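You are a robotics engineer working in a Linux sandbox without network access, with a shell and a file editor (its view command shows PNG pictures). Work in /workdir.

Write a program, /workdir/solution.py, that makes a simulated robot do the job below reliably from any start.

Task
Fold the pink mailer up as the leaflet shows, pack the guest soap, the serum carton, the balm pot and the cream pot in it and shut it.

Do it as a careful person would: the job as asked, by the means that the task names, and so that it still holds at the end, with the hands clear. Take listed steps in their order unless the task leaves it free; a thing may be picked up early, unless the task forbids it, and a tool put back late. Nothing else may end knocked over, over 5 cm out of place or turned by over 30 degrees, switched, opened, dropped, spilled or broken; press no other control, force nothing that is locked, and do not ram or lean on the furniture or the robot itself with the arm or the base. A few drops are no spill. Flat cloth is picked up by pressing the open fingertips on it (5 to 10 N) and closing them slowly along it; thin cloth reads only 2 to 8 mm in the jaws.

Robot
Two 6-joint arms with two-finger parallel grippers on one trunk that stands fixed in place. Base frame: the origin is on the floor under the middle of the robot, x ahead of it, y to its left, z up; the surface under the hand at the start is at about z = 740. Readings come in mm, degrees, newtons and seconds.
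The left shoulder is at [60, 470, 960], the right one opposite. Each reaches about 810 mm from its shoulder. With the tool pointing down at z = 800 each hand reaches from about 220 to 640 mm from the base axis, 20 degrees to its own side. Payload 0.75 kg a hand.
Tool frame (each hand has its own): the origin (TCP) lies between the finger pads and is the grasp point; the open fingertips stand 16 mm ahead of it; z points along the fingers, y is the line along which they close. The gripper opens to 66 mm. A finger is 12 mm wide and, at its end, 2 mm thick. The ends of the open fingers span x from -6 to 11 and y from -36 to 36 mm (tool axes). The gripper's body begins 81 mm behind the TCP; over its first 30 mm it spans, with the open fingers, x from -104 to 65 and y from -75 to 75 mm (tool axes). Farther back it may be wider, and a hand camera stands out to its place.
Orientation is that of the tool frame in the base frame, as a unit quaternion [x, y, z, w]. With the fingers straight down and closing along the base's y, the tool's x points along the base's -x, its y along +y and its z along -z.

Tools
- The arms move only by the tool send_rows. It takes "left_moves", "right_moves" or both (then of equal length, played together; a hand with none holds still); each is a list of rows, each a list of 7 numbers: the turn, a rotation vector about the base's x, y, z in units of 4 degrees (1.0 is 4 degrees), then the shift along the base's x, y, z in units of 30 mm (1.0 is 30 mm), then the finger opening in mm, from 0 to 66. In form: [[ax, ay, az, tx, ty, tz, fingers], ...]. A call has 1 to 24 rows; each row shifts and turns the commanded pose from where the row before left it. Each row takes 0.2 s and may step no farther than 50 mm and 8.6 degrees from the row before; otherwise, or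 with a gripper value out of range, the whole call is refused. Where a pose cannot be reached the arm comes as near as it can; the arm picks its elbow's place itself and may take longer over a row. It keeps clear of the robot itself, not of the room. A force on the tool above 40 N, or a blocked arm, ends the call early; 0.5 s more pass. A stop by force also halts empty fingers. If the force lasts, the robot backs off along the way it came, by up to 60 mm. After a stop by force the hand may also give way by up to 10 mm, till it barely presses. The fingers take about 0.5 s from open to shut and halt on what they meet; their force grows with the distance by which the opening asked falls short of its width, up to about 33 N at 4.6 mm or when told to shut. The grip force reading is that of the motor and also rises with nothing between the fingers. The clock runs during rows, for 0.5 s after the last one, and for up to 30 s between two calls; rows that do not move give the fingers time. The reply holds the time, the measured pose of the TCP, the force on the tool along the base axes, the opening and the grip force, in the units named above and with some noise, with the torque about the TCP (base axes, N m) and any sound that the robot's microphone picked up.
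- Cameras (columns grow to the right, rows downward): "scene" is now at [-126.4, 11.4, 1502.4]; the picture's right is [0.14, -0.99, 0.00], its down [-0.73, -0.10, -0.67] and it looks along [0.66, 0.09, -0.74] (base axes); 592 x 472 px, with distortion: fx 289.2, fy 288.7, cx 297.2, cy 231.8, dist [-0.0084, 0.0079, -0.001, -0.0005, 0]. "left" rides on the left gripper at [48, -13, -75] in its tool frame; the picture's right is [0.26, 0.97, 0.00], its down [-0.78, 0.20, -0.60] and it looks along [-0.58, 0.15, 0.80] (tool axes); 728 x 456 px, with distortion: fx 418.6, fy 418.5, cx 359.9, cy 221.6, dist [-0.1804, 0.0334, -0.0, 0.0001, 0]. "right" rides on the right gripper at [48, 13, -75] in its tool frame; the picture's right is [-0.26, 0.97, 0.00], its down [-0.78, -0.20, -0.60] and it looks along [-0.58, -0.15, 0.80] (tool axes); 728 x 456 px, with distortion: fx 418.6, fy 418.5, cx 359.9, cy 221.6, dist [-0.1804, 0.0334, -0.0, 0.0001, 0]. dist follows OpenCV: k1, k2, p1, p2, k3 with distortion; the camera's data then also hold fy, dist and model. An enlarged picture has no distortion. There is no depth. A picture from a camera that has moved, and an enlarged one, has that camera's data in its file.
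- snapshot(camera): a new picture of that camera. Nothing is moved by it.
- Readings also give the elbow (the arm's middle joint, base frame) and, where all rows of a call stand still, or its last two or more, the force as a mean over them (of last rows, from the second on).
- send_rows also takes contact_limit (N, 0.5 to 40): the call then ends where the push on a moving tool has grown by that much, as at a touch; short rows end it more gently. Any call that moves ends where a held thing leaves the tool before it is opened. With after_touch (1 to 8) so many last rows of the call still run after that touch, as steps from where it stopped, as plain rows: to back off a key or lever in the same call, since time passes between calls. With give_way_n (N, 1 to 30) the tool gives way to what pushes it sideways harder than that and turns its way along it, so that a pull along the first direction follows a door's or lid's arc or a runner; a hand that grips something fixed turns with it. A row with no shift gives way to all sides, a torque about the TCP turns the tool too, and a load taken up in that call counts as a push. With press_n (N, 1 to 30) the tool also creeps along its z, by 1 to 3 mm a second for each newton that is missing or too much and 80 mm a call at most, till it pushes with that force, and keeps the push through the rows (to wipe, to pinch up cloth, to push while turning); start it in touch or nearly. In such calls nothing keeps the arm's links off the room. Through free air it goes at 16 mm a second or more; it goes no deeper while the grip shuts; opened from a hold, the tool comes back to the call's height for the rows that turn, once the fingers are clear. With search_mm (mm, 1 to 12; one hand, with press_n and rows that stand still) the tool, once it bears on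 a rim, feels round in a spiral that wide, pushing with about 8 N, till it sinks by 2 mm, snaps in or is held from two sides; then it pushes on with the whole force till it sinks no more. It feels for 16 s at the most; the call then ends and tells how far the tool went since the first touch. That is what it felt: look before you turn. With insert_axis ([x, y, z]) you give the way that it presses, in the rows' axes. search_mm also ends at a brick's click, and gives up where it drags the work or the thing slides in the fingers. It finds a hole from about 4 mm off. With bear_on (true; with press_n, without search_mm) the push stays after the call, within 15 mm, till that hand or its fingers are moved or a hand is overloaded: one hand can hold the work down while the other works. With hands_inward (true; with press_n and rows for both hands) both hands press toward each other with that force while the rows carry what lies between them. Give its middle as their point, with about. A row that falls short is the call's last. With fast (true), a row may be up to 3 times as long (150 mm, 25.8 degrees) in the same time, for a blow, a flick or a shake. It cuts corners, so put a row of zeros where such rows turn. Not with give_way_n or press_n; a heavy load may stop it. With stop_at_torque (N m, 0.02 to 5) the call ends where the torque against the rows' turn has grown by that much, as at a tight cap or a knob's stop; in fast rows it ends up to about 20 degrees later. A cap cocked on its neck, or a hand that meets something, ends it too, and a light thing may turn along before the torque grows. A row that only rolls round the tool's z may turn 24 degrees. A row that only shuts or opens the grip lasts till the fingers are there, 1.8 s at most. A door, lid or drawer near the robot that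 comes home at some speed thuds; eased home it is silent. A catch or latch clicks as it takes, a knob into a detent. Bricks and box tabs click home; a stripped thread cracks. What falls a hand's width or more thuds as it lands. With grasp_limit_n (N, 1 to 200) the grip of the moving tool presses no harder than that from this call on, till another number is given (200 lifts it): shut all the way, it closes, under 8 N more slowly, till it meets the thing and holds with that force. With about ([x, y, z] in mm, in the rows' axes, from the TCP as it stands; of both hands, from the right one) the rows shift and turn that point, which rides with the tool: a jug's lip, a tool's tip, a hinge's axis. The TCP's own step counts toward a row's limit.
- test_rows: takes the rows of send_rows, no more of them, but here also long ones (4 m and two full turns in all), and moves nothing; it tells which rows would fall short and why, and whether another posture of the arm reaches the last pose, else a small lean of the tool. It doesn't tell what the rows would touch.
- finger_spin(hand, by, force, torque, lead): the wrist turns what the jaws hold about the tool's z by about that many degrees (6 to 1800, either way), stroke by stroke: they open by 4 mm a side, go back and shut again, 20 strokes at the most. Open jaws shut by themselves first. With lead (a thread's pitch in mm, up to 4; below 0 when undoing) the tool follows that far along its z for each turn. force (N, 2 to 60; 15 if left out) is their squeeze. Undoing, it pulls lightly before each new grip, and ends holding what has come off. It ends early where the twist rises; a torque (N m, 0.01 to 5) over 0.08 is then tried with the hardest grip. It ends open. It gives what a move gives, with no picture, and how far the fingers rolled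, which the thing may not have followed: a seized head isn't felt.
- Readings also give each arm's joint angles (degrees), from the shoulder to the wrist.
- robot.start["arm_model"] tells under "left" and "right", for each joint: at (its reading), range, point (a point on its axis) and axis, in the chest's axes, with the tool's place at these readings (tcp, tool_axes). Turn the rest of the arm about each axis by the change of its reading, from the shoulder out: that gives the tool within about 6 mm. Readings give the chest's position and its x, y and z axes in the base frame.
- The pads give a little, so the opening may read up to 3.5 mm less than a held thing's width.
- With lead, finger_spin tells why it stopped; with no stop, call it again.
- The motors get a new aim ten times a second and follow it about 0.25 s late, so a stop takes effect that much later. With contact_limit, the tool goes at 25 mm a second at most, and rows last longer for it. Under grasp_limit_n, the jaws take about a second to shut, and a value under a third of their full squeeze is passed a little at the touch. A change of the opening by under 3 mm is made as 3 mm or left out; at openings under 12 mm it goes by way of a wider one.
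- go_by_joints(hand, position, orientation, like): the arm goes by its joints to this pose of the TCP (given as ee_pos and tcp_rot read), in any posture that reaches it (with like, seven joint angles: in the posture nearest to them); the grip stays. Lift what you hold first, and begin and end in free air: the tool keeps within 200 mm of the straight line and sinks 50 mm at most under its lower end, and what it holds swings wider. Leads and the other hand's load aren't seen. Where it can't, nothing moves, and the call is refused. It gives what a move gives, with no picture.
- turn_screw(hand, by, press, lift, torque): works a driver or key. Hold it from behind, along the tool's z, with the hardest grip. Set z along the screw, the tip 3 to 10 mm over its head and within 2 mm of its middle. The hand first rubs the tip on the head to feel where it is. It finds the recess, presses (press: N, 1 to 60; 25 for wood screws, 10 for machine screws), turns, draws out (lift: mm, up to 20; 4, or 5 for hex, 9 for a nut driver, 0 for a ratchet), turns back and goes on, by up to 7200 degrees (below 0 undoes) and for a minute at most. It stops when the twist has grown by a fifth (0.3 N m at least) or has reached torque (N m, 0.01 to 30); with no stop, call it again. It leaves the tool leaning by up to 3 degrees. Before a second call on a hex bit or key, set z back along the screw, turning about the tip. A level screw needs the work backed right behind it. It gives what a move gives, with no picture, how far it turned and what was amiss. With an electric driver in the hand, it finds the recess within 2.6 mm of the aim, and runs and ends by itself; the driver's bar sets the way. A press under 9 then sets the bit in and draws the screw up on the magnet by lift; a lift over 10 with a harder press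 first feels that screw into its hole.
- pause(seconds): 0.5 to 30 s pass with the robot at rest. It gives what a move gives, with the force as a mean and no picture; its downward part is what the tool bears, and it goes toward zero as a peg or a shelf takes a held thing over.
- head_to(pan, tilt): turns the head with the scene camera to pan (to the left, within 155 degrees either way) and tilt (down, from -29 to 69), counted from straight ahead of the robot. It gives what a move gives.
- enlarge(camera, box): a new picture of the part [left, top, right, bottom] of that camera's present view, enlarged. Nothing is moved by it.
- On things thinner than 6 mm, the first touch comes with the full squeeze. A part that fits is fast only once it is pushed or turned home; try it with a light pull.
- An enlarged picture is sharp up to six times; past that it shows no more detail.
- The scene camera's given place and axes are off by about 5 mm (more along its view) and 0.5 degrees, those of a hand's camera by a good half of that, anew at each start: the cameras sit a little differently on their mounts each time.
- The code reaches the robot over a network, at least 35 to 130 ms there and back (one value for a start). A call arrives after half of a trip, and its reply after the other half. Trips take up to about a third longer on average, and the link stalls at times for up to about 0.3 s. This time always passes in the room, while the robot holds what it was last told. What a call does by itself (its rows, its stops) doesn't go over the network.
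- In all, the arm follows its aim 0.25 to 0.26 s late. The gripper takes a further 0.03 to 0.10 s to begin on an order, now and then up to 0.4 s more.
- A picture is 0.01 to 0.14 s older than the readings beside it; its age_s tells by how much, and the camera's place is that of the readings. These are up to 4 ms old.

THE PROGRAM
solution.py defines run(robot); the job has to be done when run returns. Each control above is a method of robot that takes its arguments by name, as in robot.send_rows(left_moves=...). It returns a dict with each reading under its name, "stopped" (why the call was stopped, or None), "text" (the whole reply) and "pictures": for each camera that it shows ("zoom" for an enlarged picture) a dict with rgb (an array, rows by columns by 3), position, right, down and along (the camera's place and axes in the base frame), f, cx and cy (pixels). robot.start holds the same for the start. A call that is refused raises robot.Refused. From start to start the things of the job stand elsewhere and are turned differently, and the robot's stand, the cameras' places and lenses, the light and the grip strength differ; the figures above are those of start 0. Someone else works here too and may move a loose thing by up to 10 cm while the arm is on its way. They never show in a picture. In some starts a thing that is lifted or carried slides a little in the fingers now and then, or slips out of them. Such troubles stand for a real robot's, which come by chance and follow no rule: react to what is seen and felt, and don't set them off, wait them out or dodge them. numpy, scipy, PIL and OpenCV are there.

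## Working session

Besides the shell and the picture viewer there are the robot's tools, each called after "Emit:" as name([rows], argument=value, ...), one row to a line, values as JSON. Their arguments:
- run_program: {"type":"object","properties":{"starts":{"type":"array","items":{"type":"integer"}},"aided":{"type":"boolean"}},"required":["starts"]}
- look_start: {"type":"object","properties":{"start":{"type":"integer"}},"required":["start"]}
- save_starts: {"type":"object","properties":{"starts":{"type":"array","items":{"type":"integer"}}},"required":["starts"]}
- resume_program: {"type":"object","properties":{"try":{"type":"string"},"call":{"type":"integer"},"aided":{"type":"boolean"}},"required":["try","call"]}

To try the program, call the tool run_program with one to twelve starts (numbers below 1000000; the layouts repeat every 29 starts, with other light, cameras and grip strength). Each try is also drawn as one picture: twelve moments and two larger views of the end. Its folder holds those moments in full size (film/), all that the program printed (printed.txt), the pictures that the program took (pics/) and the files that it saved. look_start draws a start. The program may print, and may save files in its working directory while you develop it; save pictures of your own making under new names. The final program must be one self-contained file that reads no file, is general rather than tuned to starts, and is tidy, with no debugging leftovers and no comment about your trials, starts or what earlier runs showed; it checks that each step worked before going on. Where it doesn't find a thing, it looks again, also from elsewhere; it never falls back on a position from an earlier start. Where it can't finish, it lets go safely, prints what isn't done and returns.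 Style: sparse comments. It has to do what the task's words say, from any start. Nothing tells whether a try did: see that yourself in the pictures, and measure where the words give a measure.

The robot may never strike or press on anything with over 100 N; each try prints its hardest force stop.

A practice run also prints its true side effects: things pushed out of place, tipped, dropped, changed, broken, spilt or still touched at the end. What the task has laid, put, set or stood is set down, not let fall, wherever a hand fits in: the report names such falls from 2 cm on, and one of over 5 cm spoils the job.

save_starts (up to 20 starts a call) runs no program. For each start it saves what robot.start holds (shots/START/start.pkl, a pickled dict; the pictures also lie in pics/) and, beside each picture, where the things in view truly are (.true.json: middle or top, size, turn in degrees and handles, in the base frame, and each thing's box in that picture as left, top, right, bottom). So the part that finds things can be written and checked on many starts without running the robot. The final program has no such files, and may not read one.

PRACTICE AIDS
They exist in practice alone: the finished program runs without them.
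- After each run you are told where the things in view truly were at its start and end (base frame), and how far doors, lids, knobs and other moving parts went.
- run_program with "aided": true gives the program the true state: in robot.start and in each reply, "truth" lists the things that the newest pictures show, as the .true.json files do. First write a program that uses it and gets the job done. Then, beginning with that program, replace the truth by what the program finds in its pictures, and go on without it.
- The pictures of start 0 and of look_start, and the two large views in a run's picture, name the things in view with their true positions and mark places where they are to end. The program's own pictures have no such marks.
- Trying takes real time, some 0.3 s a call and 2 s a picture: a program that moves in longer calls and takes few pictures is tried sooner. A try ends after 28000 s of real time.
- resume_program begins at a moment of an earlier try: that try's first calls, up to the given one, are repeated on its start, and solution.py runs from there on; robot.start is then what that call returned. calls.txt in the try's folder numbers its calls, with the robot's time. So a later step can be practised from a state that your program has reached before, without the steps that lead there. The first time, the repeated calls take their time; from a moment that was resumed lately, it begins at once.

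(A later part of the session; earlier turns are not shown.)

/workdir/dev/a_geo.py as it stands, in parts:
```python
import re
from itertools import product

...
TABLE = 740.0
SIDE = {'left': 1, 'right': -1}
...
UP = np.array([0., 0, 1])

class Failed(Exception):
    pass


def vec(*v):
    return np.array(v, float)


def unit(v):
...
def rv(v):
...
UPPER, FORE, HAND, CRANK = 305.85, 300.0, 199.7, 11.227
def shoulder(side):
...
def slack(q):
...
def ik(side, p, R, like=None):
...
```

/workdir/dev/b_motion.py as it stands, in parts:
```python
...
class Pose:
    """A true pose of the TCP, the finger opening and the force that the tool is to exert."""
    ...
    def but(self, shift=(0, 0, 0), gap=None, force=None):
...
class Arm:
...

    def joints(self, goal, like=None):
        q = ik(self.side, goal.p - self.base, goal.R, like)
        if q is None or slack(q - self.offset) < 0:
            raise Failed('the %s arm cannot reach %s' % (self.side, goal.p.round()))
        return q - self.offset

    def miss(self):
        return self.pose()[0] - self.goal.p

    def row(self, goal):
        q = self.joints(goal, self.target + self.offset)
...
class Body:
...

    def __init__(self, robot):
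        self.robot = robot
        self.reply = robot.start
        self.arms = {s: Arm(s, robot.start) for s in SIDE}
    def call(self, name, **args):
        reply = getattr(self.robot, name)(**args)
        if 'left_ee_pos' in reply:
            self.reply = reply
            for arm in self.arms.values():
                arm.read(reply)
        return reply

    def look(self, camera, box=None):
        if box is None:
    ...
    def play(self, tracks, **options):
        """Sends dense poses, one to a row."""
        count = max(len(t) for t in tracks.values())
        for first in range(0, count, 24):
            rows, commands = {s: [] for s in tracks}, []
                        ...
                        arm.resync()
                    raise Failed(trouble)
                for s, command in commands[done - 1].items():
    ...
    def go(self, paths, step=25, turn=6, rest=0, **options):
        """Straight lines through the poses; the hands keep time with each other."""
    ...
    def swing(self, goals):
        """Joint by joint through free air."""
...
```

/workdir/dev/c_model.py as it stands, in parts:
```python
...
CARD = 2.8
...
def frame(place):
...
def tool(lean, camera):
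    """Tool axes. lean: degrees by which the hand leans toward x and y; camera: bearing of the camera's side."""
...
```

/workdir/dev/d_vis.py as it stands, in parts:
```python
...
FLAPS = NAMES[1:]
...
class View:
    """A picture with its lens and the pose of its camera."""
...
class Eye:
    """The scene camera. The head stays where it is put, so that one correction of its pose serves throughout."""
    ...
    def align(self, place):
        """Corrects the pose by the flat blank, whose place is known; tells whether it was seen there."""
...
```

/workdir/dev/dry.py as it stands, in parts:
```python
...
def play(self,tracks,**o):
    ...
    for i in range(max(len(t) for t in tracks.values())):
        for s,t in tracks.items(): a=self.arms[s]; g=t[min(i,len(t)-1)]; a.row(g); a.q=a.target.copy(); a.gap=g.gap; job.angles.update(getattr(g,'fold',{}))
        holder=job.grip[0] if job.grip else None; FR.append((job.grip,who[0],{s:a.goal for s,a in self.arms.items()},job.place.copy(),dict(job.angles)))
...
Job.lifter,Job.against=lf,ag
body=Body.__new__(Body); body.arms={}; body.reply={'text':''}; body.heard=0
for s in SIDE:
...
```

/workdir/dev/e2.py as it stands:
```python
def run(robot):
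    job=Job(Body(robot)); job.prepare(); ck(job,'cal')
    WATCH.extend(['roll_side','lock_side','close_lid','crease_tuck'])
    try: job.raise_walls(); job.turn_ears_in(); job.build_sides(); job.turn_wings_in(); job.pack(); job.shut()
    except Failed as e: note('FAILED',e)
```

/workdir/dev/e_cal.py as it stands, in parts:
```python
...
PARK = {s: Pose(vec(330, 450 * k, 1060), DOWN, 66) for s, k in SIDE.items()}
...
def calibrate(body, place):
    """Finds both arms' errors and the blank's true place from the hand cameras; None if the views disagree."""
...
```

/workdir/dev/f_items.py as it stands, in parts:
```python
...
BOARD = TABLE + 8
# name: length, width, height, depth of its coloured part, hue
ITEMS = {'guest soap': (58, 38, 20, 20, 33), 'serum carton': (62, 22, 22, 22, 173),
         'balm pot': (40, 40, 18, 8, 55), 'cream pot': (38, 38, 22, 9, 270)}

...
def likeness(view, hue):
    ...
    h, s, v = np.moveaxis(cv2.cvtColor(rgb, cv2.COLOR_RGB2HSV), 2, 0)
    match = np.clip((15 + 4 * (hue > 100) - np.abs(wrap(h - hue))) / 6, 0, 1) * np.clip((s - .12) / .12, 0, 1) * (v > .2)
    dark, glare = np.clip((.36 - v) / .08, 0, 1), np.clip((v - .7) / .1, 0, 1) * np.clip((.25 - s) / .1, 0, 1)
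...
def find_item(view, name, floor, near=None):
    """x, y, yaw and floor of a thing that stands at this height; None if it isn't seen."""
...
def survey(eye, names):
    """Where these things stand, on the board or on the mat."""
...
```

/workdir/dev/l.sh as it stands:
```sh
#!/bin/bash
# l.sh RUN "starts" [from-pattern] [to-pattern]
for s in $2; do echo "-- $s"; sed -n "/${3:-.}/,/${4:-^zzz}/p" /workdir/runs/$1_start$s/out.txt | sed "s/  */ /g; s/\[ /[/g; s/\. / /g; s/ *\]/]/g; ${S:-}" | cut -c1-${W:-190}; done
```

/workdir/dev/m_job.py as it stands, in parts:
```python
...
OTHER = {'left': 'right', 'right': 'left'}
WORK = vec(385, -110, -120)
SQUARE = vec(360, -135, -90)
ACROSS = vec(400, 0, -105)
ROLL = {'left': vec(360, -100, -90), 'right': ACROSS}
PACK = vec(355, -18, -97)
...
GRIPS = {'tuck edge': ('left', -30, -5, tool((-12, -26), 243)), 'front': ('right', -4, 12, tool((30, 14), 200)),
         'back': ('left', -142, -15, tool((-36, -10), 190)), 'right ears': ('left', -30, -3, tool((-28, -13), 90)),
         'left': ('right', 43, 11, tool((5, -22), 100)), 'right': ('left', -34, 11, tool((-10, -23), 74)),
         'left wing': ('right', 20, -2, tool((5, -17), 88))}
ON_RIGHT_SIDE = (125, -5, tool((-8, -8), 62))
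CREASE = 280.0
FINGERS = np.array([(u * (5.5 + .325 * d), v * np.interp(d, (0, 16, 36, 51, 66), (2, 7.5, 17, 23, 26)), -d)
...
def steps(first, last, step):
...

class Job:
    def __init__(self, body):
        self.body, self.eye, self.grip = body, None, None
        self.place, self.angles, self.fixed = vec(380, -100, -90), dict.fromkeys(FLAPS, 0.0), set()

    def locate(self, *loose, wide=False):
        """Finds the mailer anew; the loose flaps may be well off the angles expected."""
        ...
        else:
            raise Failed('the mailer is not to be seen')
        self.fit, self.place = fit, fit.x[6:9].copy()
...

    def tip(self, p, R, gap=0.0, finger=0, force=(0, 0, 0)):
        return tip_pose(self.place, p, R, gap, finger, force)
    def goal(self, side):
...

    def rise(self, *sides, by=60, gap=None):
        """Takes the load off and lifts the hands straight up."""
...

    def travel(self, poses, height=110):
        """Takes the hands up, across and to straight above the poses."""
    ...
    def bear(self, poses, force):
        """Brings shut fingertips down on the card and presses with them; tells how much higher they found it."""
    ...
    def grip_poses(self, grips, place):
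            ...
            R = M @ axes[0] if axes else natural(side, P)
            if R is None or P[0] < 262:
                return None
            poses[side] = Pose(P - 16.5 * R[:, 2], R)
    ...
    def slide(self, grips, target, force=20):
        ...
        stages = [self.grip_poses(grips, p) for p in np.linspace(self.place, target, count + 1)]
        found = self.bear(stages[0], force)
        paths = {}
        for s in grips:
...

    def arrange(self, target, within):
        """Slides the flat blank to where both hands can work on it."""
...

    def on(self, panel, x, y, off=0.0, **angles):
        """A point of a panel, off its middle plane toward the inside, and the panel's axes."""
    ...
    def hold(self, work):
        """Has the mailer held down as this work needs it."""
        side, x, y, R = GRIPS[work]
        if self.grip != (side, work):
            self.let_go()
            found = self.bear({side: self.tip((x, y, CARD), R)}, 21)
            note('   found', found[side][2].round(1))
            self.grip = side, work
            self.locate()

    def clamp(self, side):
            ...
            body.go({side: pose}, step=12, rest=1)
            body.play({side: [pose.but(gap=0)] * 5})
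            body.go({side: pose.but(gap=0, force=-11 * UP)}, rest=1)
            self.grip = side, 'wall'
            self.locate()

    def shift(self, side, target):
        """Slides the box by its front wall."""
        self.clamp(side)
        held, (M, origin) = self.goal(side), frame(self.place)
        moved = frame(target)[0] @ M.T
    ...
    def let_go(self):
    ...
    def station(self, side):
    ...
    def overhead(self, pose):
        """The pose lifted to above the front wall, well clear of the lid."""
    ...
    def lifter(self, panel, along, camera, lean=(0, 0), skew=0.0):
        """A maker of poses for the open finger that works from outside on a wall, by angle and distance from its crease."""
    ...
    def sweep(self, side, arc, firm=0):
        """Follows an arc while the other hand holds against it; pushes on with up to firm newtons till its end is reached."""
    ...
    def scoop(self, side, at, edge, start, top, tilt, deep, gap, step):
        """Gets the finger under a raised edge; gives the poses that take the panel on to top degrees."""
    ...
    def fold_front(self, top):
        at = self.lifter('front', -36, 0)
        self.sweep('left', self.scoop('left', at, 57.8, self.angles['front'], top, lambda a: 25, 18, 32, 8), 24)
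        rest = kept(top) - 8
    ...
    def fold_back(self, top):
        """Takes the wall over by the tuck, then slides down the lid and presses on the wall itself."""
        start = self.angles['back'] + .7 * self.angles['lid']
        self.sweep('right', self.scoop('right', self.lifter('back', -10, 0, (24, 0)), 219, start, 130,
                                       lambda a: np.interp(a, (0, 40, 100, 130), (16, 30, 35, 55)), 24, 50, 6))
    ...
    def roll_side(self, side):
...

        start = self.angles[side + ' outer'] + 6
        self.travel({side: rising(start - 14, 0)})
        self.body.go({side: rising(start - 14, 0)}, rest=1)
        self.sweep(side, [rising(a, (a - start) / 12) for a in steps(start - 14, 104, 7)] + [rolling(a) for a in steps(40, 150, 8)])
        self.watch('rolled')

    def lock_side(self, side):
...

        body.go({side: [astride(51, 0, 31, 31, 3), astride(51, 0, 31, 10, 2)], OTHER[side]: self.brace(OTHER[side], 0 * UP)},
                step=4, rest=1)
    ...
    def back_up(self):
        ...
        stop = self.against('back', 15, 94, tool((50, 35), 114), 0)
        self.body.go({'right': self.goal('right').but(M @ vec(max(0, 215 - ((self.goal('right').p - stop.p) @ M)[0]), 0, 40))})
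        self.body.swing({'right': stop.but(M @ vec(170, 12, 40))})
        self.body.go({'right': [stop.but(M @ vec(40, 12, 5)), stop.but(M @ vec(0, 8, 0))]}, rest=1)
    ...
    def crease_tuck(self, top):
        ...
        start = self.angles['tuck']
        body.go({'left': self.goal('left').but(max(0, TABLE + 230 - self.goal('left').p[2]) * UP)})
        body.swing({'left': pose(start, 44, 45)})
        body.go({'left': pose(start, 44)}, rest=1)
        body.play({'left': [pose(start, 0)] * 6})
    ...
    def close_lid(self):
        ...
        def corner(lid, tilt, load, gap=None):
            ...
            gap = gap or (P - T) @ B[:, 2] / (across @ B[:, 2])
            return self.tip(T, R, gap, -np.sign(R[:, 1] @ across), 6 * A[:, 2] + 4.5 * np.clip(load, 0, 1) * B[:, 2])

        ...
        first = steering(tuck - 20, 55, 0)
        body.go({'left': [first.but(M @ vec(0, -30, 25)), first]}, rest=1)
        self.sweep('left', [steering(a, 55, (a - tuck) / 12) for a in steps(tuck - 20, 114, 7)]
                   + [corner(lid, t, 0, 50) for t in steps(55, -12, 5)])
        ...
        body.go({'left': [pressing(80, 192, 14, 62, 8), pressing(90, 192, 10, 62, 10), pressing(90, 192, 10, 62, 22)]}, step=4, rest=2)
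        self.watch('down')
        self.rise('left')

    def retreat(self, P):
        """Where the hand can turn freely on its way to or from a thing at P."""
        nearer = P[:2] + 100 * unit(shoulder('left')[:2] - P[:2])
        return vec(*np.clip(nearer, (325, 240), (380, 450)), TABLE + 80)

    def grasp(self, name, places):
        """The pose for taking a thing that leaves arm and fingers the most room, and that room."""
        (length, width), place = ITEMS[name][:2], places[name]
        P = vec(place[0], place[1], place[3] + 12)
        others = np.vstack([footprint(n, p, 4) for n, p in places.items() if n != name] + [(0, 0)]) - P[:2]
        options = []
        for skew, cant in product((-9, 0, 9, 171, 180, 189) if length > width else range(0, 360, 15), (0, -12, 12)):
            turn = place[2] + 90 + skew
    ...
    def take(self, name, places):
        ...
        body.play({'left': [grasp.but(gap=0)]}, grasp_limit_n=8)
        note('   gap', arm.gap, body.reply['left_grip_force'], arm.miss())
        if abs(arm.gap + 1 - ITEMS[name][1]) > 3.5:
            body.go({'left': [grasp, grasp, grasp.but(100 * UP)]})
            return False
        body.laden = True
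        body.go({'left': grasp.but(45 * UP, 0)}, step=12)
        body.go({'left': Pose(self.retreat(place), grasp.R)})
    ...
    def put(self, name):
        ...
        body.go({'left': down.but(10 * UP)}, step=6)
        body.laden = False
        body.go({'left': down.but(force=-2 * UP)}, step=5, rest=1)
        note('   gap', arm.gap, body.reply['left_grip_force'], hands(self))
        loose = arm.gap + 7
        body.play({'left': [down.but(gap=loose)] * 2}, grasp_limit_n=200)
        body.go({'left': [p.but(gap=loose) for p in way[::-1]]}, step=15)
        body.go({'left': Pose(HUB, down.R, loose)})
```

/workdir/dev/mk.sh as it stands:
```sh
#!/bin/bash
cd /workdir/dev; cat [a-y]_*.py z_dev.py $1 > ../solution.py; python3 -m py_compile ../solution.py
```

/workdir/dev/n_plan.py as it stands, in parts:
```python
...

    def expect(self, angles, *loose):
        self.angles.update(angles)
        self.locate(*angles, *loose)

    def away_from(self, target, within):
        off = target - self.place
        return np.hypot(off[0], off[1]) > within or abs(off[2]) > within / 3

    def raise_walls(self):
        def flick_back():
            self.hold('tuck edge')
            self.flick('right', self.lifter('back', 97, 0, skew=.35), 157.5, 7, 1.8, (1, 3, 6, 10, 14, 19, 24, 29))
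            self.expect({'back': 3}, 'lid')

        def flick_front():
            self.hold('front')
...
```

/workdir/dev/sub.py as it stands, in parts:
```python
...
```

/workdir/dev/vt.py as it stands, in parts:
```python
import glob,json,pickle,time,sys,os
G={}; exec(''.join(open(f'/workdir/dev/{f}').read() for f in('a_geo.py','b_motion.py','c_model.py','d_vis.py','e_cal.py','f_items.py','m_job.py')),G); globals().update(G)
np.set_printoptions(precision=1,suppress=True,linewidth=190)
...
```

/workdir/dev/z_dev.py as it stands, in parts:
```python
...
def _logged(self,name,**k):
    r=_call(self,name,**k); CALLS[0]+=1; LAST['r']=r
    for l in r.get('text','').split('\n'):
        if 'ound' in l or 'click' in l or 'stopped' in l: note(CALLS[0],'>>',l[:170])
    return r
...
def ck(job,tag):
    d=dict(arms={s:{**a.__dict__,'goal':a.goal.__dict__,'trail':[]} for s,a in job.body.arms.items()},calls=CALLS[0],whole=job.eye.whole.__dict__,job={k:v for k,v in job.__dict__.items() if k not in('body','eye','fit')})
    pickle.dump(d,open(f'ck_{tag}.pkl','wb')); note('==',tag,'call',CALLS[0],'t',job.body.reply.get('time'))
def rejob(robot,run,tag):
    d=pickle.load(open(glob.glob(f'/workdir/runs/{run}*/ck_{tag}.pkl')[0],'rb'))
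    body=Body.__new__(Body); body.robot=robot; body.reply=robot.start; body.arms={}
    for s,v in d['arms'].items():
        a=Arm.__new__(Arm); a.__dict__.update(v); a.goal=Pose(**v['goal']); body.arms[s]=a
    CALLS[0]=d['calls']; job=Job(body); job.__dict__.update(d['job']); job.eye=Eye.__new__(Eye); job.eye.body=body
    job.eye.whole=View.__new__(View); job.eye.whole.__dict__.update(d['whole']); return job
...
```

```bash
cd /workdir/dev && export OMP_NUM_THREADS=1; cat v10.py | head -20; python3 - <<'E'
from sub import *
sub('f_items.py',"    match = np.clip((15 + 4","    h = h + 20 * (s - .6) * (hue < 100)\n    match = np.clip((15 + 4","20, 20, 33)","20, 20, 30)","18, 8, 55)","18, 8, 56)")
E
cat > v10.py <<'E'
from vt import *
E={n:[] for n in ITEMS}
for s in (0,1,10,13,26):
    for d in pickle.load(open(f'/workdir/runs/066_start{s}/items.pkl','rb')):
        v=View(d['pic']); v.R,v.t=d['R'],d['t']; T={t['name']:t for t in d['truth']}
        for n in ITEMS:
            if n in T and d['kind'] in('near','zone',n):
                p=find_item(v,n,BOARD); E[n].append(-1 if p is None else round(float(np.linalg.norm(p[:2]-T[n]['centre'][:2])),1))
for n in E: print(n,E[n])
E
python3 v10.py; python3 v15.py '072*' | cut -c1-9,65-
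```

```text
from vt import *
for s in (0,1,10,26):
    D=pickle.load(open(f'/workdir/runs/066_start{s}/items.pkl','rb'))
    for d in D:
        if d['kind'].startswith('s '): continue
        v=View(d['pic']); v.R,v.t=d['R'],d['t']; T={t['name']:t for t in d['truth']}; o=[]; t0=time.time()
        for n in ITEMS:
            if d['kind'] in ITEMS and n!=d['kind']: continue
            f=find_item(v,n,BOARD); o.append(None if f is None else f"{n[:4]}{(f[0][:2]-T[n]['centre'][:2]).round(1)}{wrap(f[0][2]-T[n]['yaw'],180)*(n[0] in 'gs'):.0f} q{f[1]:.2f}" if n in T else 'notruth')
        print(s if d['kind'] in('wide','near') else '',*o,end='\n' if d['kind'] in('wide','near','cream pot') else ' |')
print(time.time()-t0)
bad=0
for s in range(29):
    for f in sorted(glob.glob(f'/workdir/shots/{s}/pics/*.png')):
        T={t['name']:t for t in json.load(open(f[:-4]+'.true.json'))['things']}; v=load(f)
        for n in ITEMS:
            r=find_item(v,n,BOARD)
            if (n in T)!=(r is not None) or r is not None and (np.linalg.norm(r[0][:2]-T[n]['centre'][:2])>25 or r[1]<.4): print(s,f[-9:-4],n[:4],n in T,None if r is None else (r[0].round(),round(float(r[1]),2)),end='; ')
2_start0 3716] gues [40.  1.] h33 s0.50 v0.68 seru None h358 s0.29 v0.78 balm None h355 s0.34 v0.63 crea None h356 s0.32 v0.70
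_start10 1147] gues [43.  7.] h32 s0.52 v0.59 seru [3. 0.] h176 s0.45 v0.50 balm [-40.  24.] h44 s0.92 v0.77 crea [-40. -17.] h270 s0.51 v0.55
_start26   3.] h35 s0.49 v0.77 seru [5. 2.] h175 s0.44 v0.67 balm [-41.  26.] h48 s0.87 v0.98 crea [-41. -21.] h275 s0.47 v0.72
2_start8 716] gues [42.  8.] h32 s0.52 v0.59 seru [3. 5.] h168 s0.27 v0.53 balm [-47.  29.] h44 s0.88 v0.78 crea [-44. -16.] h273 s0.46 v0.52Traceback (most recent call last):
  File "/workdir/dev/v10.py", line 4, in <module>
    for d in pickle.load(open(f'/workdir/runs/066_start{s}/items.pkl','rb')):
                         ~~~~^^^^^^^^^^^^^^^^^^^^^^^^^^^^^^^^^^^^^^^^^^^^^^
FileNotFoundError: [Errno 2] No such file or directory: '/workdir/runs/066_start13/items.pkl'
```

```bash
cd /workdir/dev && export OMP_NUM_THREADS=1; sed -i 's/10,13,26/10,26/' v10.py; python3 v10.py; ./l.sh 072 "1 20" "== front" ; for s in 0 10 8 26; do ./l.sh 072 $s "== walls" "== ears" | grep -E "^--|expect|slide" | cut -c1-90; done
```

```text
guest soap [6.3, 2.1, 2.1, 0.5, 4.6, 1.4, 1.2, 1.0]
serum carton [5.5, 2.5, 1.8, 0.7, 4.4, 0.8, 0.4, 1.4]
balm pot [5.4, 1.8, 1.2, 0.3, 4.8, 1.2, 0.6, 1.3]
cream pot [5.7, 2.4, 3.1, 0.6, 4.2, 1.4, 0.8, 1.1]
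-- 1
== front call 131 t 244.5
 found 5.0
139 hold [386 -114 -119] e[-1.9 0.9 -0] 341-1 l:m[0 2 0]F[3 5 20]g0
 fold_back 130 l:m[0 1 0]F[2 1 17]g0 r:m[-2 0 2]F[0 1 1]g50
 fold_back slid l:m[0 1 0]F[0 -4 14]g0 r:m[-5 -17 4]F[4 0 8]g0
 fold_back top l:m[0 1 0]F[1 -3 18]g0 r:m[-5 -12 6]F[-6 11 24]g0
153 expect [377 -110 -122] e[-1.9 1 0] 380-7 fr=80/80 bk=88 lid=2 LbkE=-30/-30 RbkE=-30/-30 l:m[1 0 0]F[0 4 22]g0
== walls call 153 t 292.2
167 slide [360 -135 -92] e[-2 0.9 -0.1] 390-4 
 found 0.8
175 hold [360 -135 -92] e[-1.4 0.5 0] 302-4 r:m[-1 2 0]F[-1 0 20]g0
FAILED the left arm cannot reach [511 -26 793.]
-- 20
== front call 113 t 223.2
 found 7.6
123 hold [387 -117 -120] e[-0.5 -2.8 -0.6] 331-0 l:m[1 2 0]F[1 6 19]g0
 fold_back 130 l:m[1 0 0]F[0 0 17]g0 r:m[1 -8 -1]F[0 1 2]g50
 fold_back slid l:m[2 0 0]F[1 -3 14]g0 r:m[-5 -24 6]F[5 0 10]g0
 fold_back top l:m[2 0 0]F[0 -5 18]g0 r:m[-5 -20 6]F[-6 9 23]g0
138 expect [379 -114 -122] e[-0.6 -2.6 -0.7] 351-6 fr=79/79 bk=90/91 lid=2 LbkE=-32/-33 RbkE=-33/-33 l:m[2 0 0]F[0 3 21]g0
== walls call 138 t 274.8
154 slide [358 -134 -91] e[-0.9 -2.6 -0.6] 384-4 
 found 0.3
161 hold [359 -134 -91] e[-0.5 -2.8 -0.5] 283-5 r:m[1 1 0]F[-2 1 24]g0
168 expect [359 -134 -91] e[-0.3 -2.9 -0.6] 312-3 bk=77/80 r:m[1 1 0]F[-1 1 24]g0
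FAILED the left arm cannot reach [524 -20 792.]
-- 0
142 slide [358 -136 -91] e[2.6 1.4 -0.2] 396-3 
158 expect [359 -137 -91] e[2.8 1.1 -0.3] 314-1 bk=77/78 LbkE=91/89 r:m[1 1 0]F[-1 1 19]g0
167 expect [358 -137 -91] e[3 1.4 -0.2] 278-3 fr=79/80 LfrE=91/91 r:m[1 0 0]F[-3 2 18]g0
183 expect [358 -134 -91] e[3 1.7 -0.3] 305-2 bk=89/90 l:m[-2 1 0]F[3 3 21]g0
199 expect [358 -135 -91] e[2.8 1.2 -0.2] 309-2 bk=77/78 r:m[1 0 0]F[-1 2 21]g0
219 expect [358 -134 -91] e[2.9 1.5 -0.3] 305-0 bk=65/65 LfrE=89/85 RbkE=83/83 l:m[-1 0 0]
228 expect [358 -134 -91] e[2.6 1.6 -0.2] 280-0 fr=70/70 LfrE=89/84 RfrE=84/84 l:m[-2 0 0]
235 expect [358 -134 -91] e[2.9 1.5 -0.3] 257-0 fr=89/89 LfrE=89/84 l:m[-1 0 0]F[-2 -1 20]
242 expect [358 -134 -91] e[3.1 1.3 -0.3] 292-3 bk=90/90 LfrE=89/84 l:m[-1 0 0]F[-2 1 20]g
-- 10
156 slide [358 -136 -90] e[-0.6 -1.3 -0.2] 399-3 bk=83 
172 expect [358 -137 -90] e[-0.6 -1.4 -0.2] 286-3 bk=77/78 LbkE=91/89 r:m[0 -1 0]F[-3 2 17
181 expect [357 -137 -91] e[-0.3 -1.5 -0.1] 255-7 fr=79/80 LfrE=90/90 r:m[0 -2 0]F[-2 3 16
197 expect [358 -136 -91] e[-0.3 -1 -0] 307-4 bk=88/89 l:m[-2 1 0]F[4 3 20]g0
213 expect [357 -137 -91] e[-0.4 -1.6 -0.2] 286-3 bk=77/78 r:m[2 0 0]F[-3 2 17]g0
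233 expect [357 -136 -91] e[-0.3 -1 -0.2] 314-2 bk=64/65 RbkE=84/83 l:m[-2 1 0]F[0 -1 22]g
242 expect [357 -136 -90] e[-0.3 -1 -0.3] 272-0 fr=69/69 RfrE=83/83 l:m[-2 1 0]F[5 3 18]g0
249 expect [357 -136 -90] e[-0.5 -1.3 -0.4] 264-1 fr=88/88 l:m[-2 1 0]F[-3 -2 21]g0 r:m[-2
256 expect [357 -136 -90] e[-0.1 -1.2 -0.2] 294-3 bk=90/90 l:m[-1 1 0]F[-5 -1 20]g0
-- 8
159 slide [358 -136 -93] e[-2.6 -4.7 -0.3] 397-3 
175 expect [358 -136 -93] e[-2.6 -4.7 -0.3] 302-1 bk=76/77 LbkE=89/88 r:m[0 0 0]F[-2 2 18]
184 expect [360 -138 -93] e[-2.2 -4.9 -0.3] 274-2 fr=80/80 LfrE=91/91 r:m[1 1 0]F[-2 2 19]
201 expect [360 -138 -93] e[-2.2 -4.8 -0.4] 313-3 bk=87/88 LfrE=91/86 l:m[0 -2 0]F[4 3 21]
217 expect [360 -138 -93] e[-2.5 -4.7 -0.3] 292-2 bk=76/77 r:m[0 0 0]F[-1 0 19]g0
237 expect [361 -138 -93] e[-2.2 -4.6 -0.4] 304-0 bk=64/64 LfrE=87/83 RbkE=83/83 l:m[-2 1 
246 expect [361 -138 -93] e[-2.3 -4.6 -0.4] 275-0 fr=70/70 LfrE=87/83 RfrE=83/83 l:m[-1 1 
253 expect [361 -138 -93] e[-2.2 -4.8 -0.3] 249-0 fr=88/88 LfrE=87/83 l:m[-1 1 0]F[-4 -3 1
260 expect [361 -138 -93] e[-2 -5 -0.4] 299-1 bk=89/89 LfrE=87/83 l:m[-1 1 0]F[-2 -1 18]g0
-- 26
157 slide [358 -136 -92] e[-0.1 1.2 -0] 398-3 
176 expect [358 -136 -92] e[0.2 1 0.1] 316-3 bk=75/76 LbkE=87/87 r:m[1 -1 0]F[-1 0 18]g0
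185 expect [357 -136 -92] e[0.4 1 -0.1] 279-4 fr=80/80 LfrE=90/90 r:m[1 -2 0]F[-3 1 17]g0
201 expect [357 -135 -92] e[0.2 1.1 -0.2] 314-4 bk=87/88 l:m[-1 0 0]F[4 3 21]g0
217 expect [356 -137 -92] e[0.1 1.1 0] 301-4 bk=76/77 r:m[0 -1 0]F[-2 1 19]g0
238 expect [356 -136 -92] e[0.3 1.1 -0.1] 315-0 bk=64/64 RbkE=82/82 l:m[-1 -1 0]F[-1 -1 22
247 expect [356 -137 -92] e[0.1 1.3 0] 291-1 fr=70/70 RfrE=83/83 l:m[0 -1 0]F[5 3 18]g0
254 expect [356 -137 -92] e[-0 1 0.1] 268-0 fr=89/89 l:m[0 -1 0]F[-3 -2 20]g0 r:m[-2 1 0]F
261 expect [356 -137 -92] e[0.4 1.1 -0] 293-2 bk=88/88 l:m[0 -1 0]F[-2 -1 21]g0
```

```bash
cd /workdir/dev && python3 mont.py 072_start26 3 560 'v/*close_lid*' 'v/571_expect'
```

```text
6
```

View /workdir/tmp/m.png

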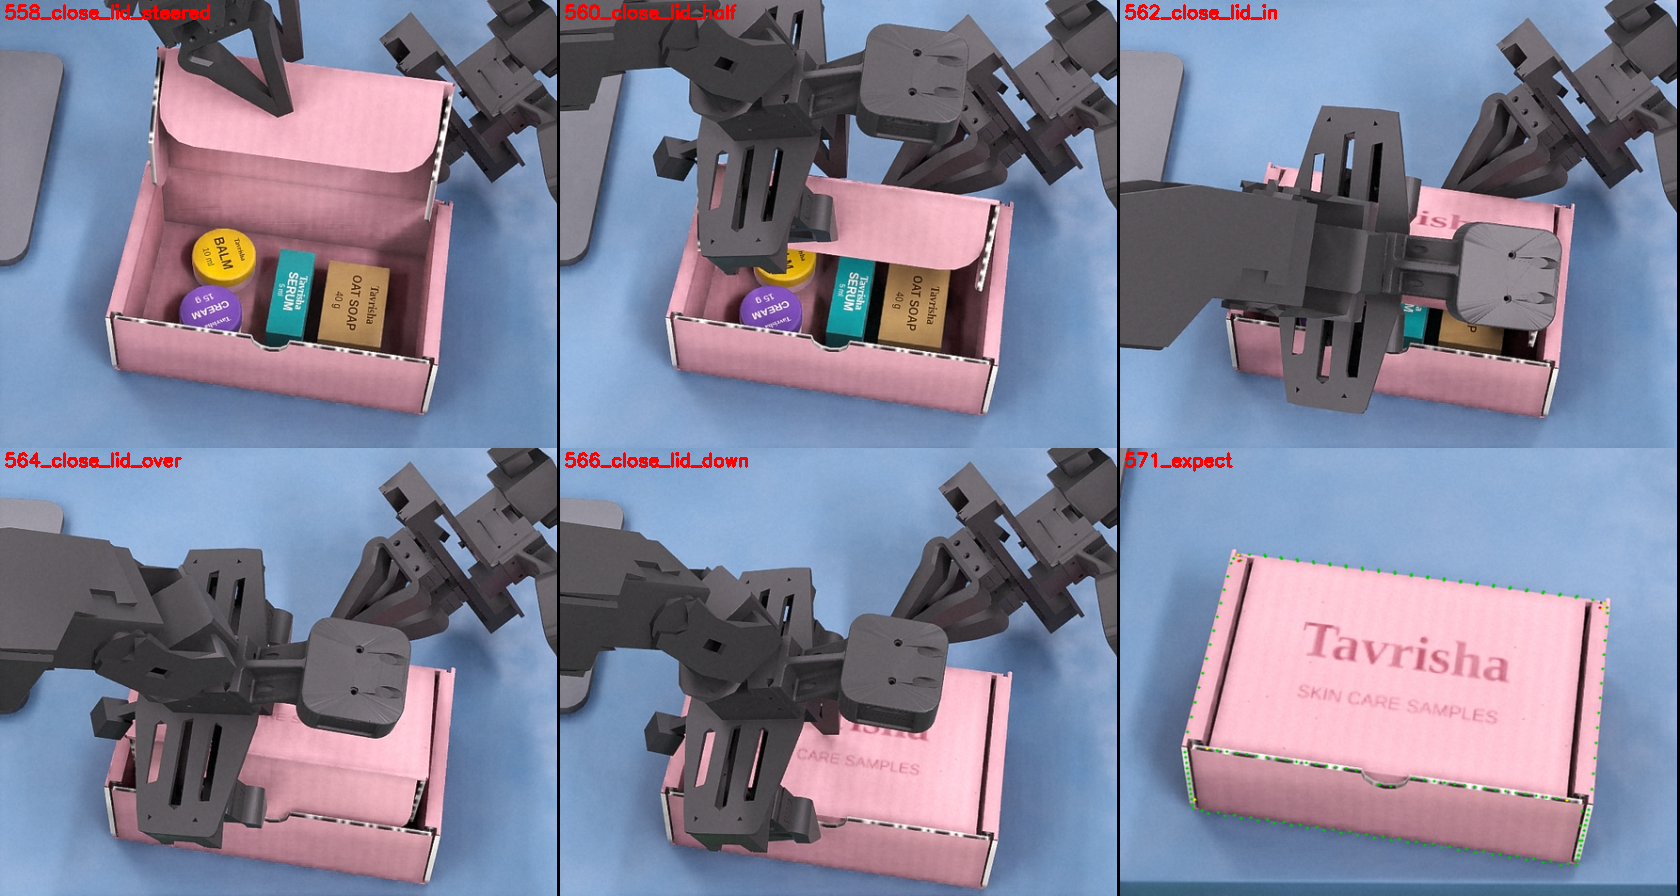

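```bash
cd /workdir/dev && cp -r . ../dev_bak_072 2>/dev/null; python3 - <<'E'
from sub import *
sub('a_geo.py',"class Failed(Exception):\n    pass\n",'''class Failed(Exception):
    """A step cannot be done."""


class Stopped(Failed):
    """A move or a look went wrong; the step may be begun anew."""
''')
between('b_motion.py',"    def joints(self, goal","    def miss(self)",'''    def joints(self, goal, like=None):
        """Readings for a pose; at the end of its reach the hand may be turned a little from it."""
        p, R, S = goal.p - self.base, goal.R, shoulder(self.side)
        over = np.linalg.norm(p - HAND * R[:, 2] - S) - 596
        q = ik(self.side, p, rv(np.clip(over / 3, 0, 10) * unit(np.cross(R[:, 2], p - S))) @ R, like)
        if q is None or slack((q - self.offset) * (1, 1, 1, 1, 1, .95)) < 0:
            raise Stopped('the %s arm cannot reach %s' % (self.side, goal.p.round()))
        return np.clip(q - self.offset, -173, 173)

''')
sub('b_motion.py',"    laden = False\n\n    def __init__(self, robot):\n        self.robot = robot\n        self.reply = robot.start\n","    def __init__(self, robot):\n        self.robot, self.laden, self.clicks = robot, False, 0\n",
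"""        reply = getattr(self.robot, name)(**args)
        if 'left_ee_pos' in reply:
            self.reply = reply
""","""        try:
            reply = getattr(self.robot, name)(**args)
        except self.robot.Refused as refusal:
            raise Stopped(str(refusal))
        self.clicks += sum(line.count('click') for line in reply['text'].split('\\n') if 'heard' in line)
        if 'left_ee_pos' in reply:
""","""        count = max(len(t) for t in tracks.values())
""","""        for s, track in tracks.items():
            q = self.arms[s].target
            for pose in track:
                q = self.arms[s].joints(pose, q + self.arms[s].offset)
        count = max(len(t) for t in tracks.values())
""","raise Failed(trouble)","raise Stopped(trouble)")
sub('m_job.py',"raise Failed('the mailer is not to be seen')","raise Stopped('the mailer is not to be seen')",", body.reply['left_grip_force']","",
"        self.body, self.eye, self.grip = body, None, None\n","        self.body, self.site = body, WORK\n        self.eye = self.fit = self.grip = self.taken_from = None\n",
"""         'left wing': ('right', 20, -2, tool((5, -17), 88))}
ON_RIGHT_SIDE = (125, -5, tool((-8, -8), 62))
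""","""         'left wing': ('right', 20, -2, tool((5, -17), 88)), 'right wing': ('left', -34, 11, tool((-10, -23), 74)),
         'left, packed': ('right', 90, 3, tool((42, -7), -45), 61), 'right, packed': ('left', -89, -15, tool((-22, -14), 135), 61)}
""",
"""        side, x, y, R = GRIPS[work]
        if self.grip != (side, work):
            self.let_go()
            found = self.bear({side: self.tip((x, y, CARD), R)}, 21)
            note('   found', found[side][2].round(1))
            self.grip = side, work
            self.locate()
""","""        side, *grip = GRIPS[work]
        self.bring(self.site, 20)
        if self.grip != (side, work):
            self.let_go()
            self.grip = side, work
            self.bear(self.grip_poses({side: grip}, self.place), 21)
            self.confirm()
""","""            body.play({side: [pose.but(gap=0)] * 5})
            body.go({side: pose.but(gap=0, force=-11 * UP)}, rest=1)
            self.grip = side, 'wall'
            self.locate()
""","""            self.grip = side, 'wall'
            body.play({side: [pose.but(gap=0)] * 5})
            if not 1 < body.arms[side].gap < 5:
                raise Stopped('the front wall is not in the fingers')
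            body.go({side: pose.but(gap=0, force=-11 * UP)}, rest=1)
            self.confirm()
""","""    def tip(self, p, R, gap=0.0""","""    def expect(self, angles, *loose):
        self.angles.update(angles)
        self.locate(*angles, *loose)

    def away_from(self, target, within):
        off = target - self.place
        return np.hypot(off[0], off[1]) > within or abs(off[2]) > within / 3

    def confirm(self):
        before = self.place
        self.locate()
        if self.away_from(before, 15):
            raise Stopped('the mailer has moved')

    def tip(self, p, R, gap=0.0""",
"""        found = self.bear(stages[0], force)
""","""        if not all(stages):
            raise Failed('the mailer lies out of reach')
        found = self.bear(stages[0], force)
""","            if R is None or P[0] < 262:\n","            if R is None or P[0] < 262 and not axes:\n",
"6 * A[:, 2] + 4.5 * np.clip(load, 0, 1) * B[:, 2]","4.5 * (A[:, 2] + np.clip(load, 0, 1) * B[:, 2])",
"""        self.watch('down')
        self.rise('left')
""","""        self.watch('down')
        proud = body.arms['left'].miss()[2]
        free = self.goal('left').but(force=0 * UP)
        body.go({'left': [free, free.but(60 * UP)]})
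        return proud < 4

    def open_lid(self):
        \"\"\"Pushes a lid that has sprung up half way back by the tuck's edge.\"\"\"
        R = tool((-25, -10), 180)
        arc = [self.tip(self.on('tuck', 0, 276, lid=a)[0] + 22 * R[:, 2] - (0, 9, 0), R, force=(0, 2 * (a < self.angles['lid']), 0))
               for a in steps(self.angles['lid'] + 6, -3, 5)]
        ahead = frame(self.place)[0] @ vec(0, -15, 0)
        self.enter('left', arc[0].but(ahead), (60, 0, 30))
        self.body.go({'left': arc + [arc[-1].but(2 * ahead + 40 * UP, force=0 * UP)]})
""","""The lower finger steers the tuck in behind the front wall while the upper one brings the lid down.\"\"\"""","""One finger steers the tuck in behind the front wall, the other brings the lid down; tells whether it went home.\"\"\"""",
"        body.laden = True\n","        body.laden, self.taken_from = True, grasp\n",
"        if abs(arm.gap + 1 - ITEMS[name][1]) > 3.5:\n","        if not 15 < arm.gap < ITEMS[name][1] + 4:\n",
"self.scoop('left', at, 57.8, self.angles['front'], top","self.scoop('left', at, 57.8, min(45, self.angles['front']), top",
"        start = self.angles['back'] + .7 * self.angles['lid']\n","        start = min(45, self.angles['back'] + .7 * self.angles['lid'])\n",
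"""        start = self.angles[side + ' outer'] + 6
        self.travel({side: rising(start - 14, 0)})
        self.body.go({side: rising(start - 14, 0)}, rest=1)
        self.sweep(side, [rising(a, (a - start) / 12) for a in steps(start - 14, 104, 7)] + [rolling(a) for a in steps(40, 150, 8)])
""","""        def hooked(a, load):
            P, A = self.on(side + ' inner', -k * 193, 0, -2 - 12 * (load < 0), **{side + ' outer': a})
            return pose((-k * P[0], P[2]), 22, 62, np.clip(load, 0, 1) * vec(-4, min(0, 3 * A[2, 2])))

        start, bent = self.angles[side + ' outer'], self.angles[side + ' top'] + self.angles[side + ' inner']
        if bent < 45:
            arc = [rising(a, (a - start - 6) / 12) for a in (start - 8, *steps(start - 8, 104, 7))]
        else:
            arc = [hooked(start, -1)] + [hooked(a, (a - start) / 12) for a in steps(start, 94, 6)]
        self.travel({side: arc[0]}, 110 if bent < 45 else 150)
        self.body.go({side: arc[0]}, rest=1)
        self.sweep(side, arc[1:] + [rolling(a) for a in steps(np.clip(bent, 40, 130), 150, 8)])
""","""        body.go({side: [astride(51, 0, 31, 31, 3)""","""        if self.angles[side + ' outer'] > 80 and self.angles[side + ' top'] + self.angles[side + ' inner'] > 150:
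            self.travel({side: astride(-15, 0, 40, 25)})
            body.go({side: [astride(-15, 0, 40, 25), astride(35, 0, 40, 25)]}, step=10)
        else:
            self.roll_side(side)
        body.go({side: [astride(51, 0, 31, 31, 3)""")
between('m_job.py',"    def rise(self","    def travel(self","")
between('m_job.py',"    def arrange(self","    def on(self",'''    def bring(self, target, within):
        """Slides the mailer to where the hands can work on it, in the way that suits how far it is folded."""
        self.site, flat = target, {'left': (-130, -15), 'right': (125, 20)}

        def attempt():
            if self.angles['right front ear'] > 70 and self.angles['front'] > 78:
                return self.shift('left' if self.place[1] > -60 else 'right', target)
            if self.angles['back'] > 40:
                return self.slide({'left': (-128, -5, tool((-10, -16), 135)), 'right': (125, -5, tool((-8, -8), 62))}, target)
            shift = (target - self.place - (0, 10, 0)) * (1, 1, 0)
            part = next((t for t in np.linspace(0, 1, 6) if self.grip_poses(flat, self.place + t * shift)), 1)
            if part > 0:
                return self.slide({'right': (45, 25)}, self.place + min(1, part + .2) * shift)
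            return self.slide(flat, target)

        insist('the mailer does not slide into place', lambda: not self.away_from(target, within), attempt, 5)

''')
sub('m_job.py',"class Job:",'''def insist(complaint, done, attempt, tries=3):
    for _ in range(tries):
        if done():
            return
        attempt()
    if not done():
        raise Failed(complaint)


class Job:''')
open('n_plan.py','w').write('''    def clear(self, side):
        """Draws a hand out along its fingers and away to its own side; what it carries is put back."""
        body, arm = self.body, self.body.arms[side]
        carrying = side == 'left' and body.laden and arm.gap > 15
        body.laden &= side != 'left'
        free = arm.goal.but(gap=0 if carrying else min(66, arm.gap + 25), force=0 * UP)
        out = free.but(-45 * free.R[:, 2])
        M, origin = frame(self.place)
        x, y, z = (out.p - origin) @ M
        if z < 260:
            body.go({side: [free] * 3 + [out]}, step=12)
            body.go({side: self.overhead(out) if abs(x) < 110 and y < 50 else out.but(max(0, 122 - z) * UP)})
            body.go({side: self.outside(side, arm.goal)})
        if carrying:
            home = self.taken_from
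            body.swing({side: Pose(self.retreat(home.p), home.R)})
            body.go({side: [home.but(45 * UP, 0), home.but(gap=0), home.but(gap=0), home, home, home, home.but(80 * UP)]}, step=10)
        body.swing({side: PARK[side]})
        body.play({side: [PARK[side]]}, grasp_limit_n=200)

    def release(self):
        """Takes both hands away, the holding one last."""
        holder, self.grip = self.grip and self.grip[0], None
        for side in sorted(SIDE, key=lambda s: s == holder):
            for _ in range(2):
                with suppress(Stopped):
                    self.clear(side)
                    break
            with suppress(Stopped):
                self.body.home(side, PARK[side])

    def carry_out(self, stage):
        for attempt in range(4, -1, -1):
            try:
                if attempt < 4 and self.fit:
                    self.locate(*FLAPS)
                return stage()
            except Stopped as e:
                note('STOPPED', e)
                if not attempt:
                    raise
                self.release()

    def prepare(self):
        """Brings the blank to where the hand cameras see it well, and calibrates arms and head on it."""
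        for side in SIDE:
            self.body.home(side, PARK[side])
        self.eye = Eye(self.body)
        self.locate(wide=True)
        for _ in range(3):
            self.bring(WORK, 25)
            self.body.swing(PARK)
            self.locate()
            before, place = self.place, calibrate(self.body, self.place)
            self.locate()
            if place is not None and np.abs(self.place - before).max() < 3 and self.eye.align(place):
                self.place = place
                return ck(self, 'cal')
        raise Failed('the arms cannot be calibrated')

    def raise_walls(self):
        def flick_back():
            self.hold('tuck edge')
            self.flick('right', self.lifter('back', 97, 0, skew=.35), 157.5, 7, 1.8, (1, 3, 6, 10, 14, 19, 24, 29))
            self.expect({'back': 3}, 'lid')

        def flick_front():
            self.hold('front')
            self.flick('left', self.lifter('front', -22, 0), 57.8, 12, 4.8, (2, 4, 8, 12, 17, 23, 30))
            self.expect({'front': 8})

        def fold_front():
            self.hold('front')
            self.fold_front(163)
            self.creased.add('front')
            self.expect({'front': 87, 'left front ear': -34, 'right front ear': -34})

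        def fold_back():
            self.hold('back')
            self.fold_back(157)
            self.creased.add('back')
            self.expect({'back': 85, 'lid': 1, 'left back ear': -22, 'right back ear': -22})

        if not self.creased:
            self.bring(WORK, 7)
        insist('the back wall does not lift', lambda: self.on('tuck', 0, 275)[0][2] > 8, flick_back, 5)
        insist('the front wall does not lift', lambda: self.angles['front'] > 5, flick_front, 5)
        for wall, attempt in (('front', fold_front), ('back', fold_back)):
            insist('the %s wall does not stand' % wall, lambda: wall in self.creased and self.angles[wall] > 60, attempt, 2)
            ck(self, wall)

    def stand_wall(self, wall, angle):
        for more in (0, 3):
            if self.angles[wall] < angle - 3:
                self.hold('right ears')
                self.stand(wall, angle + more)
                self.expect({wall: angle})
        if self.angles[wall] < angle - 10:
            raise Failed('the %s wall does not stand' % wall)

    def turn_ear_in(self, side, wall):
        ear = '%s %s ear' % (side, wall)

        def attempt():
            if self.angles[wall] < 71:
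                self.stand_wall(wall, 78)
            if wall == 'back' and self.angles[wall] > 85:
                self.hold('left')
                self.lay_back(82)
                self.expect({wall: 80})
            self.hold('left' if side == 'left' else 'right ears')
            self.fold_ear(side, wall, 163)
            self.expect({ear: 85, wall: 68})

        insist('the %s does not stay in' % ear, lambda: self.angles[ear] > 70, attempt)

    def turn_ears_in(self):
        self.bring(SQUARE, 15)
        for side, wall in product(SIDE, ('back', 'front')):
            self.turn_ear_in(side, wall)
        for wall in ('front', 'back'):
            self.stand_wall(wall, 89)
        ck(self, 'ears')

    def build_side(self, side):
        outer, top, inner = parts = [side + ' ' + part for part in ('outer', 'top', 'inner')]
        ears, pressed = [side + ' front ear', side + ' back ear'], []

        def flick():
            self.hold(side)
            self.flick(side, self.lifter(inner, 0, 90), 56.2, 12, 3, (2, 4, 8, 12, 17, 23, 30, 38, 46, 54))
            self.expect({inner: 11}, outer)

        def raise_outer():
            insist('the %s side does not lift' % side, lambda: self.on(inner, -SIDE[side] * 214.4, 0)[0][2] > 8, flick, 5)
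            self.hold(side)
            self.raise_side(side)
            self.expect({outer: 44}, inner, *ears)
            ck(self, side + '_raised')

        def lock():
            self.site = ROLL[side]
            self.shift(OTHER[side], self.site)
            clicks = self.body.clicks
            self.lock_side(side)
            self.angles.update(dict.fromkeys(ears, 90.0))
            self.expect(dict.fromkeys(parts, 90.0), 'front', 'back')
            pressed.append(self.angles[outer] > 82 and self.angles[top] + self.angles[inner] > 150)
            if pressed[-1] and (self.body.clicks >= clicks + 2 or sum(pressed) > 1):
                self.angles.update(dict.fromkeys(parts + ears, 90.0))
                self.fixed.update(parts + ears)

        insist('the %s side does not stand' % side, lambda: self.angles[outer] > 30, raise_outer, 2)
        insist('the tabs of the %s side do not lock' % side, lambda: outer in self.fixed, lock, 4)
        ck(self, side)

    def build_sides(self):
        self.build_side('left')
        self.bring(ACROSS, 20)
        self.build_side('right')

    def turn_wing_in(self, side, work):
        def attempt():
            self.hold(side + work)
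            self.fold_wing(side)
            self.expect({side + ' wing': 95}, 'lid')

        insist('the %s wing does not stay in' % side, lambda: self.angles[side + ' wing'] > 86, attempt)

    def turn_wings_in(self):
        self.bring(PACK, 15)
        for side in ('right', 'left'):
            self.turn_wing_in(side, ' wing')
        self.let_go()
        ck(self, 'wings')

    def inside(self, place):
        M, origin = frame(self.place)
        return place is not None and np.all(np.abs((place[:2] - origin[:2]) @ M[:2, :2]) < (80, 55))

    def pack(self):
        places = {}
        for _ in range(14):
            if not places:
                self.body.swing(PARK)
                self.locate('lid', 'left wing', 'right wing')
                items(self, 'packed')
                todo = [name for name in ITEMS if not self.inside(find_item(self.fit.view, name, TABLE + CARD))]
                if not todo:
                    return ck(self, 'packed')
                places = {n: p for n, p in survey(self.eye, todo).items() if not self.inside(p)}
                self.surveyed(places)
                if not places:
                    raise Stopped('the %s is not to be seen' % todo[0])
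            name = max(places, key=lambda n: min(self.grasp(n, places)[1], 5))
            if self.take(name, places):
                self.put(name)
                del places[name]
            else:
                places = {}
        raise Failed('the %s is not in the box' % todo[0])

    def shut(self):
        body = self.body

        def open_lid():
            self.hold('left, packed')
            self.open_lid()
            self.expect({'lid': 2}, 'tuck', 'left wing', 'right wing')

        def crease_tuck():
            self.crease_tuck(85)
            self.expect({'tuck': 42}, 'lid')

        for _ in range(3):
            insist('the lid does not open again', lambda: self.angles['lid'] < 12, open_lid)
            for side in ('right', 'left'):
                self.turn_wing_in(side, ', packed')
            self.bring(PACK, 25)
            self.let_go()
            self.back_up()
            self.confirm()
            insist('the tuck does not stay bent', lambda: self.angles['tuck'] > 30, crease_tuck)
            ck(self, 'tuck')
            home = self.close_lid()
            body.go({'right': self.goal('right').but(frame(self.place)[0] @ vec(170, 20, 40))})
            body.swing(PARK)
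            self.expect(dict.fromkeys(('lid', 'tuck', 'left wing', 'right wing'), 90.0))
            if home and self.angles['lid'] > 80:
                return ck(self, 'shut')
        raise Failed('the lid does not stay shut')


def run(robot):
    job = Job(Body(robot))
    stages = [(job.prepare, 'finding the mailer'), (job.raise_walls, 'raising the front and back walls'),
              (job.turn_ears_in, 'turning the ears in'), (job.build_sides, 'rolling and locking the side walls'),
              (job.turn_wings_in, 'turning the wings in'), (job.pack, 'packing'), (job.shut, 'shutting the lid')]
    for i, (stage, _) in enumerate(stages):
        try:
            job.carry_out(stage)
        except Failed as trouble:
            note('FAILED', trouble)
            job.release()
            print('Gave up: %s. Not done: %s.' % (trouble, ', '.join(what for _, what in stages[i:])))
            return
''')
sub('m_job.py',"        self.place, self.angles, self.fixed = vec(380, -100, -90), dict.fromkeys(FLAPS, 0.0), set()\n","        self.place, self.angles = vec(380, -100, -90), dict.fromkeys(FLAPS, 0.0)\n        self.creased, self.fixed = set(), set()\n",
"        self.body.go({'right': self.goal('right').but(M @ vec(max(0, 215 - ((self.goal('right').p - stop.p) @ M)[0]), 0, 40))})\n","        self.body.swing({'right': self.station('right').but(M @ vec(40, 0, 40))})\n",
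"""        body.go({'left': self.goal('left').but(max(0, TABLE + 230 - self.goal('left').p[2]) * UP)})
        body.swing({'left': pose(start, 44, 45)})
""","""        self.travel({'left': pose(start, 44, 45)}, 230)
""","""        body.go({'left': [first.but(M @ vec(0, -30, 25)), first]}, rest=1)
""","""        self.travel({'left': first.but(M @ vec(0, -30, 25))}, 220)
        body.go({'left': first}, rest=1)
""")
sub('a_geo.py',"from itertools","from contextlib import suppress\nfrom itertools")
sub('z_dev.py',"job.body.reply.get('time')","LAST.get('t')","LAST['r']=r\n","LAST['r']=r; LAST['t']=r.get('time',LAST.get('t'))\n","body.reply=robot.start;","body.laden=False; body.clicks=0;","if 'ound' in l or 'click' in l","if 'heard' in l")
open('e2.py','w').write("")
sub('dry.py',"body.heard=0","body.clicks=0; body.laden=False","a.gap=g.gap;","a.gap=max(g.gap,2);","job=Job(body);","Job.confirm=lambda s:s.locate(); _ls=Job.lock_side\ndef ls(s,side): _ls(s,side); s.body.clicks+=2\nJob.lock_side=ls; job=Job(body);")
E
export OMP_NUM_THREADS=1; python3 dry.py 'job.raise_walls(); job.angles["back"]=89; job.turn_ears_in(); job.build_sides(); job.turn_wings_in(); body.swing(PARK); job.shut(); print("retry"); job.angles.update({"lid":45,"tuck":58,"left wing":70,"right wing":70}); job.place+=(10,-30,0); job.shut()' 6
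```

```text
fold_back/raise_walls ('left', 'back') | r.rail/lid=-1@fold_back rslack=4@fold_back r.rail/tuck=5@fold_back
attempt/turn_ear_in ('right', 'left') | l.f-/left back ear=4@enter
hold/stand_wall/attempt ('left', 'right ears') | l.rail/left front ear=3@bear
stand_wall/attempt ('left', 'right ears') | r.rail/tuck=2@stand l.rail/left front ear=3@stand
attempt/turn_ear_in ('left', 'right ears') | l.rail/left front ear=3@fold_ear r.f+/right back ear=6@enter
stand_wall/attempt ('left', 'right ears') | l.rail/left front ear=3@stand r.f-/front=4@enter
attempt/turn_ear_in ('left', 'right ears') | l.rail/left front ear=3@fold_ear
stand_wall/turn_ears_in ('left', 'right ears') | l.rail/left front ear=3@stand r.f-/front=4@enter
stand_wall/turn_ears_in ('left', 'right ears') | l.cube/left wing=2@stand l.cube/lid=2@stand r.rail/tuck=2@stand l.rail/left front ear=5@stand
hold/flick/raise_outer ('right', 'left') | l.rail/left front ear=5@withdraw
build_side/build_sides ('right', 'wall') | l.rail/left inner=4@lock_side
build_side/build_sides ('left', 'wall') | r.rail/right inner=4@lock_sideTraceback (most recent call last):
  File "/workdir/dev/dry.py", line 44, in <module>
    try: exec(sys.argv[1])
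         ~~~~^^^^^^^^^^^^^
  File "<string>", line 1, in <module>
  File "<string>", line 314, in swing
  File "/workdir/dev/dry.py", line 15, in play
    holder=job.grip[0] if job.grip else None; FR.append((job.grip,who[0],{s:a.goal for s,a in self.arms.items()},job.place.copy(),dict(job.angles)))
                                                                  ~~~^^^
IndexError: list index out of range
```

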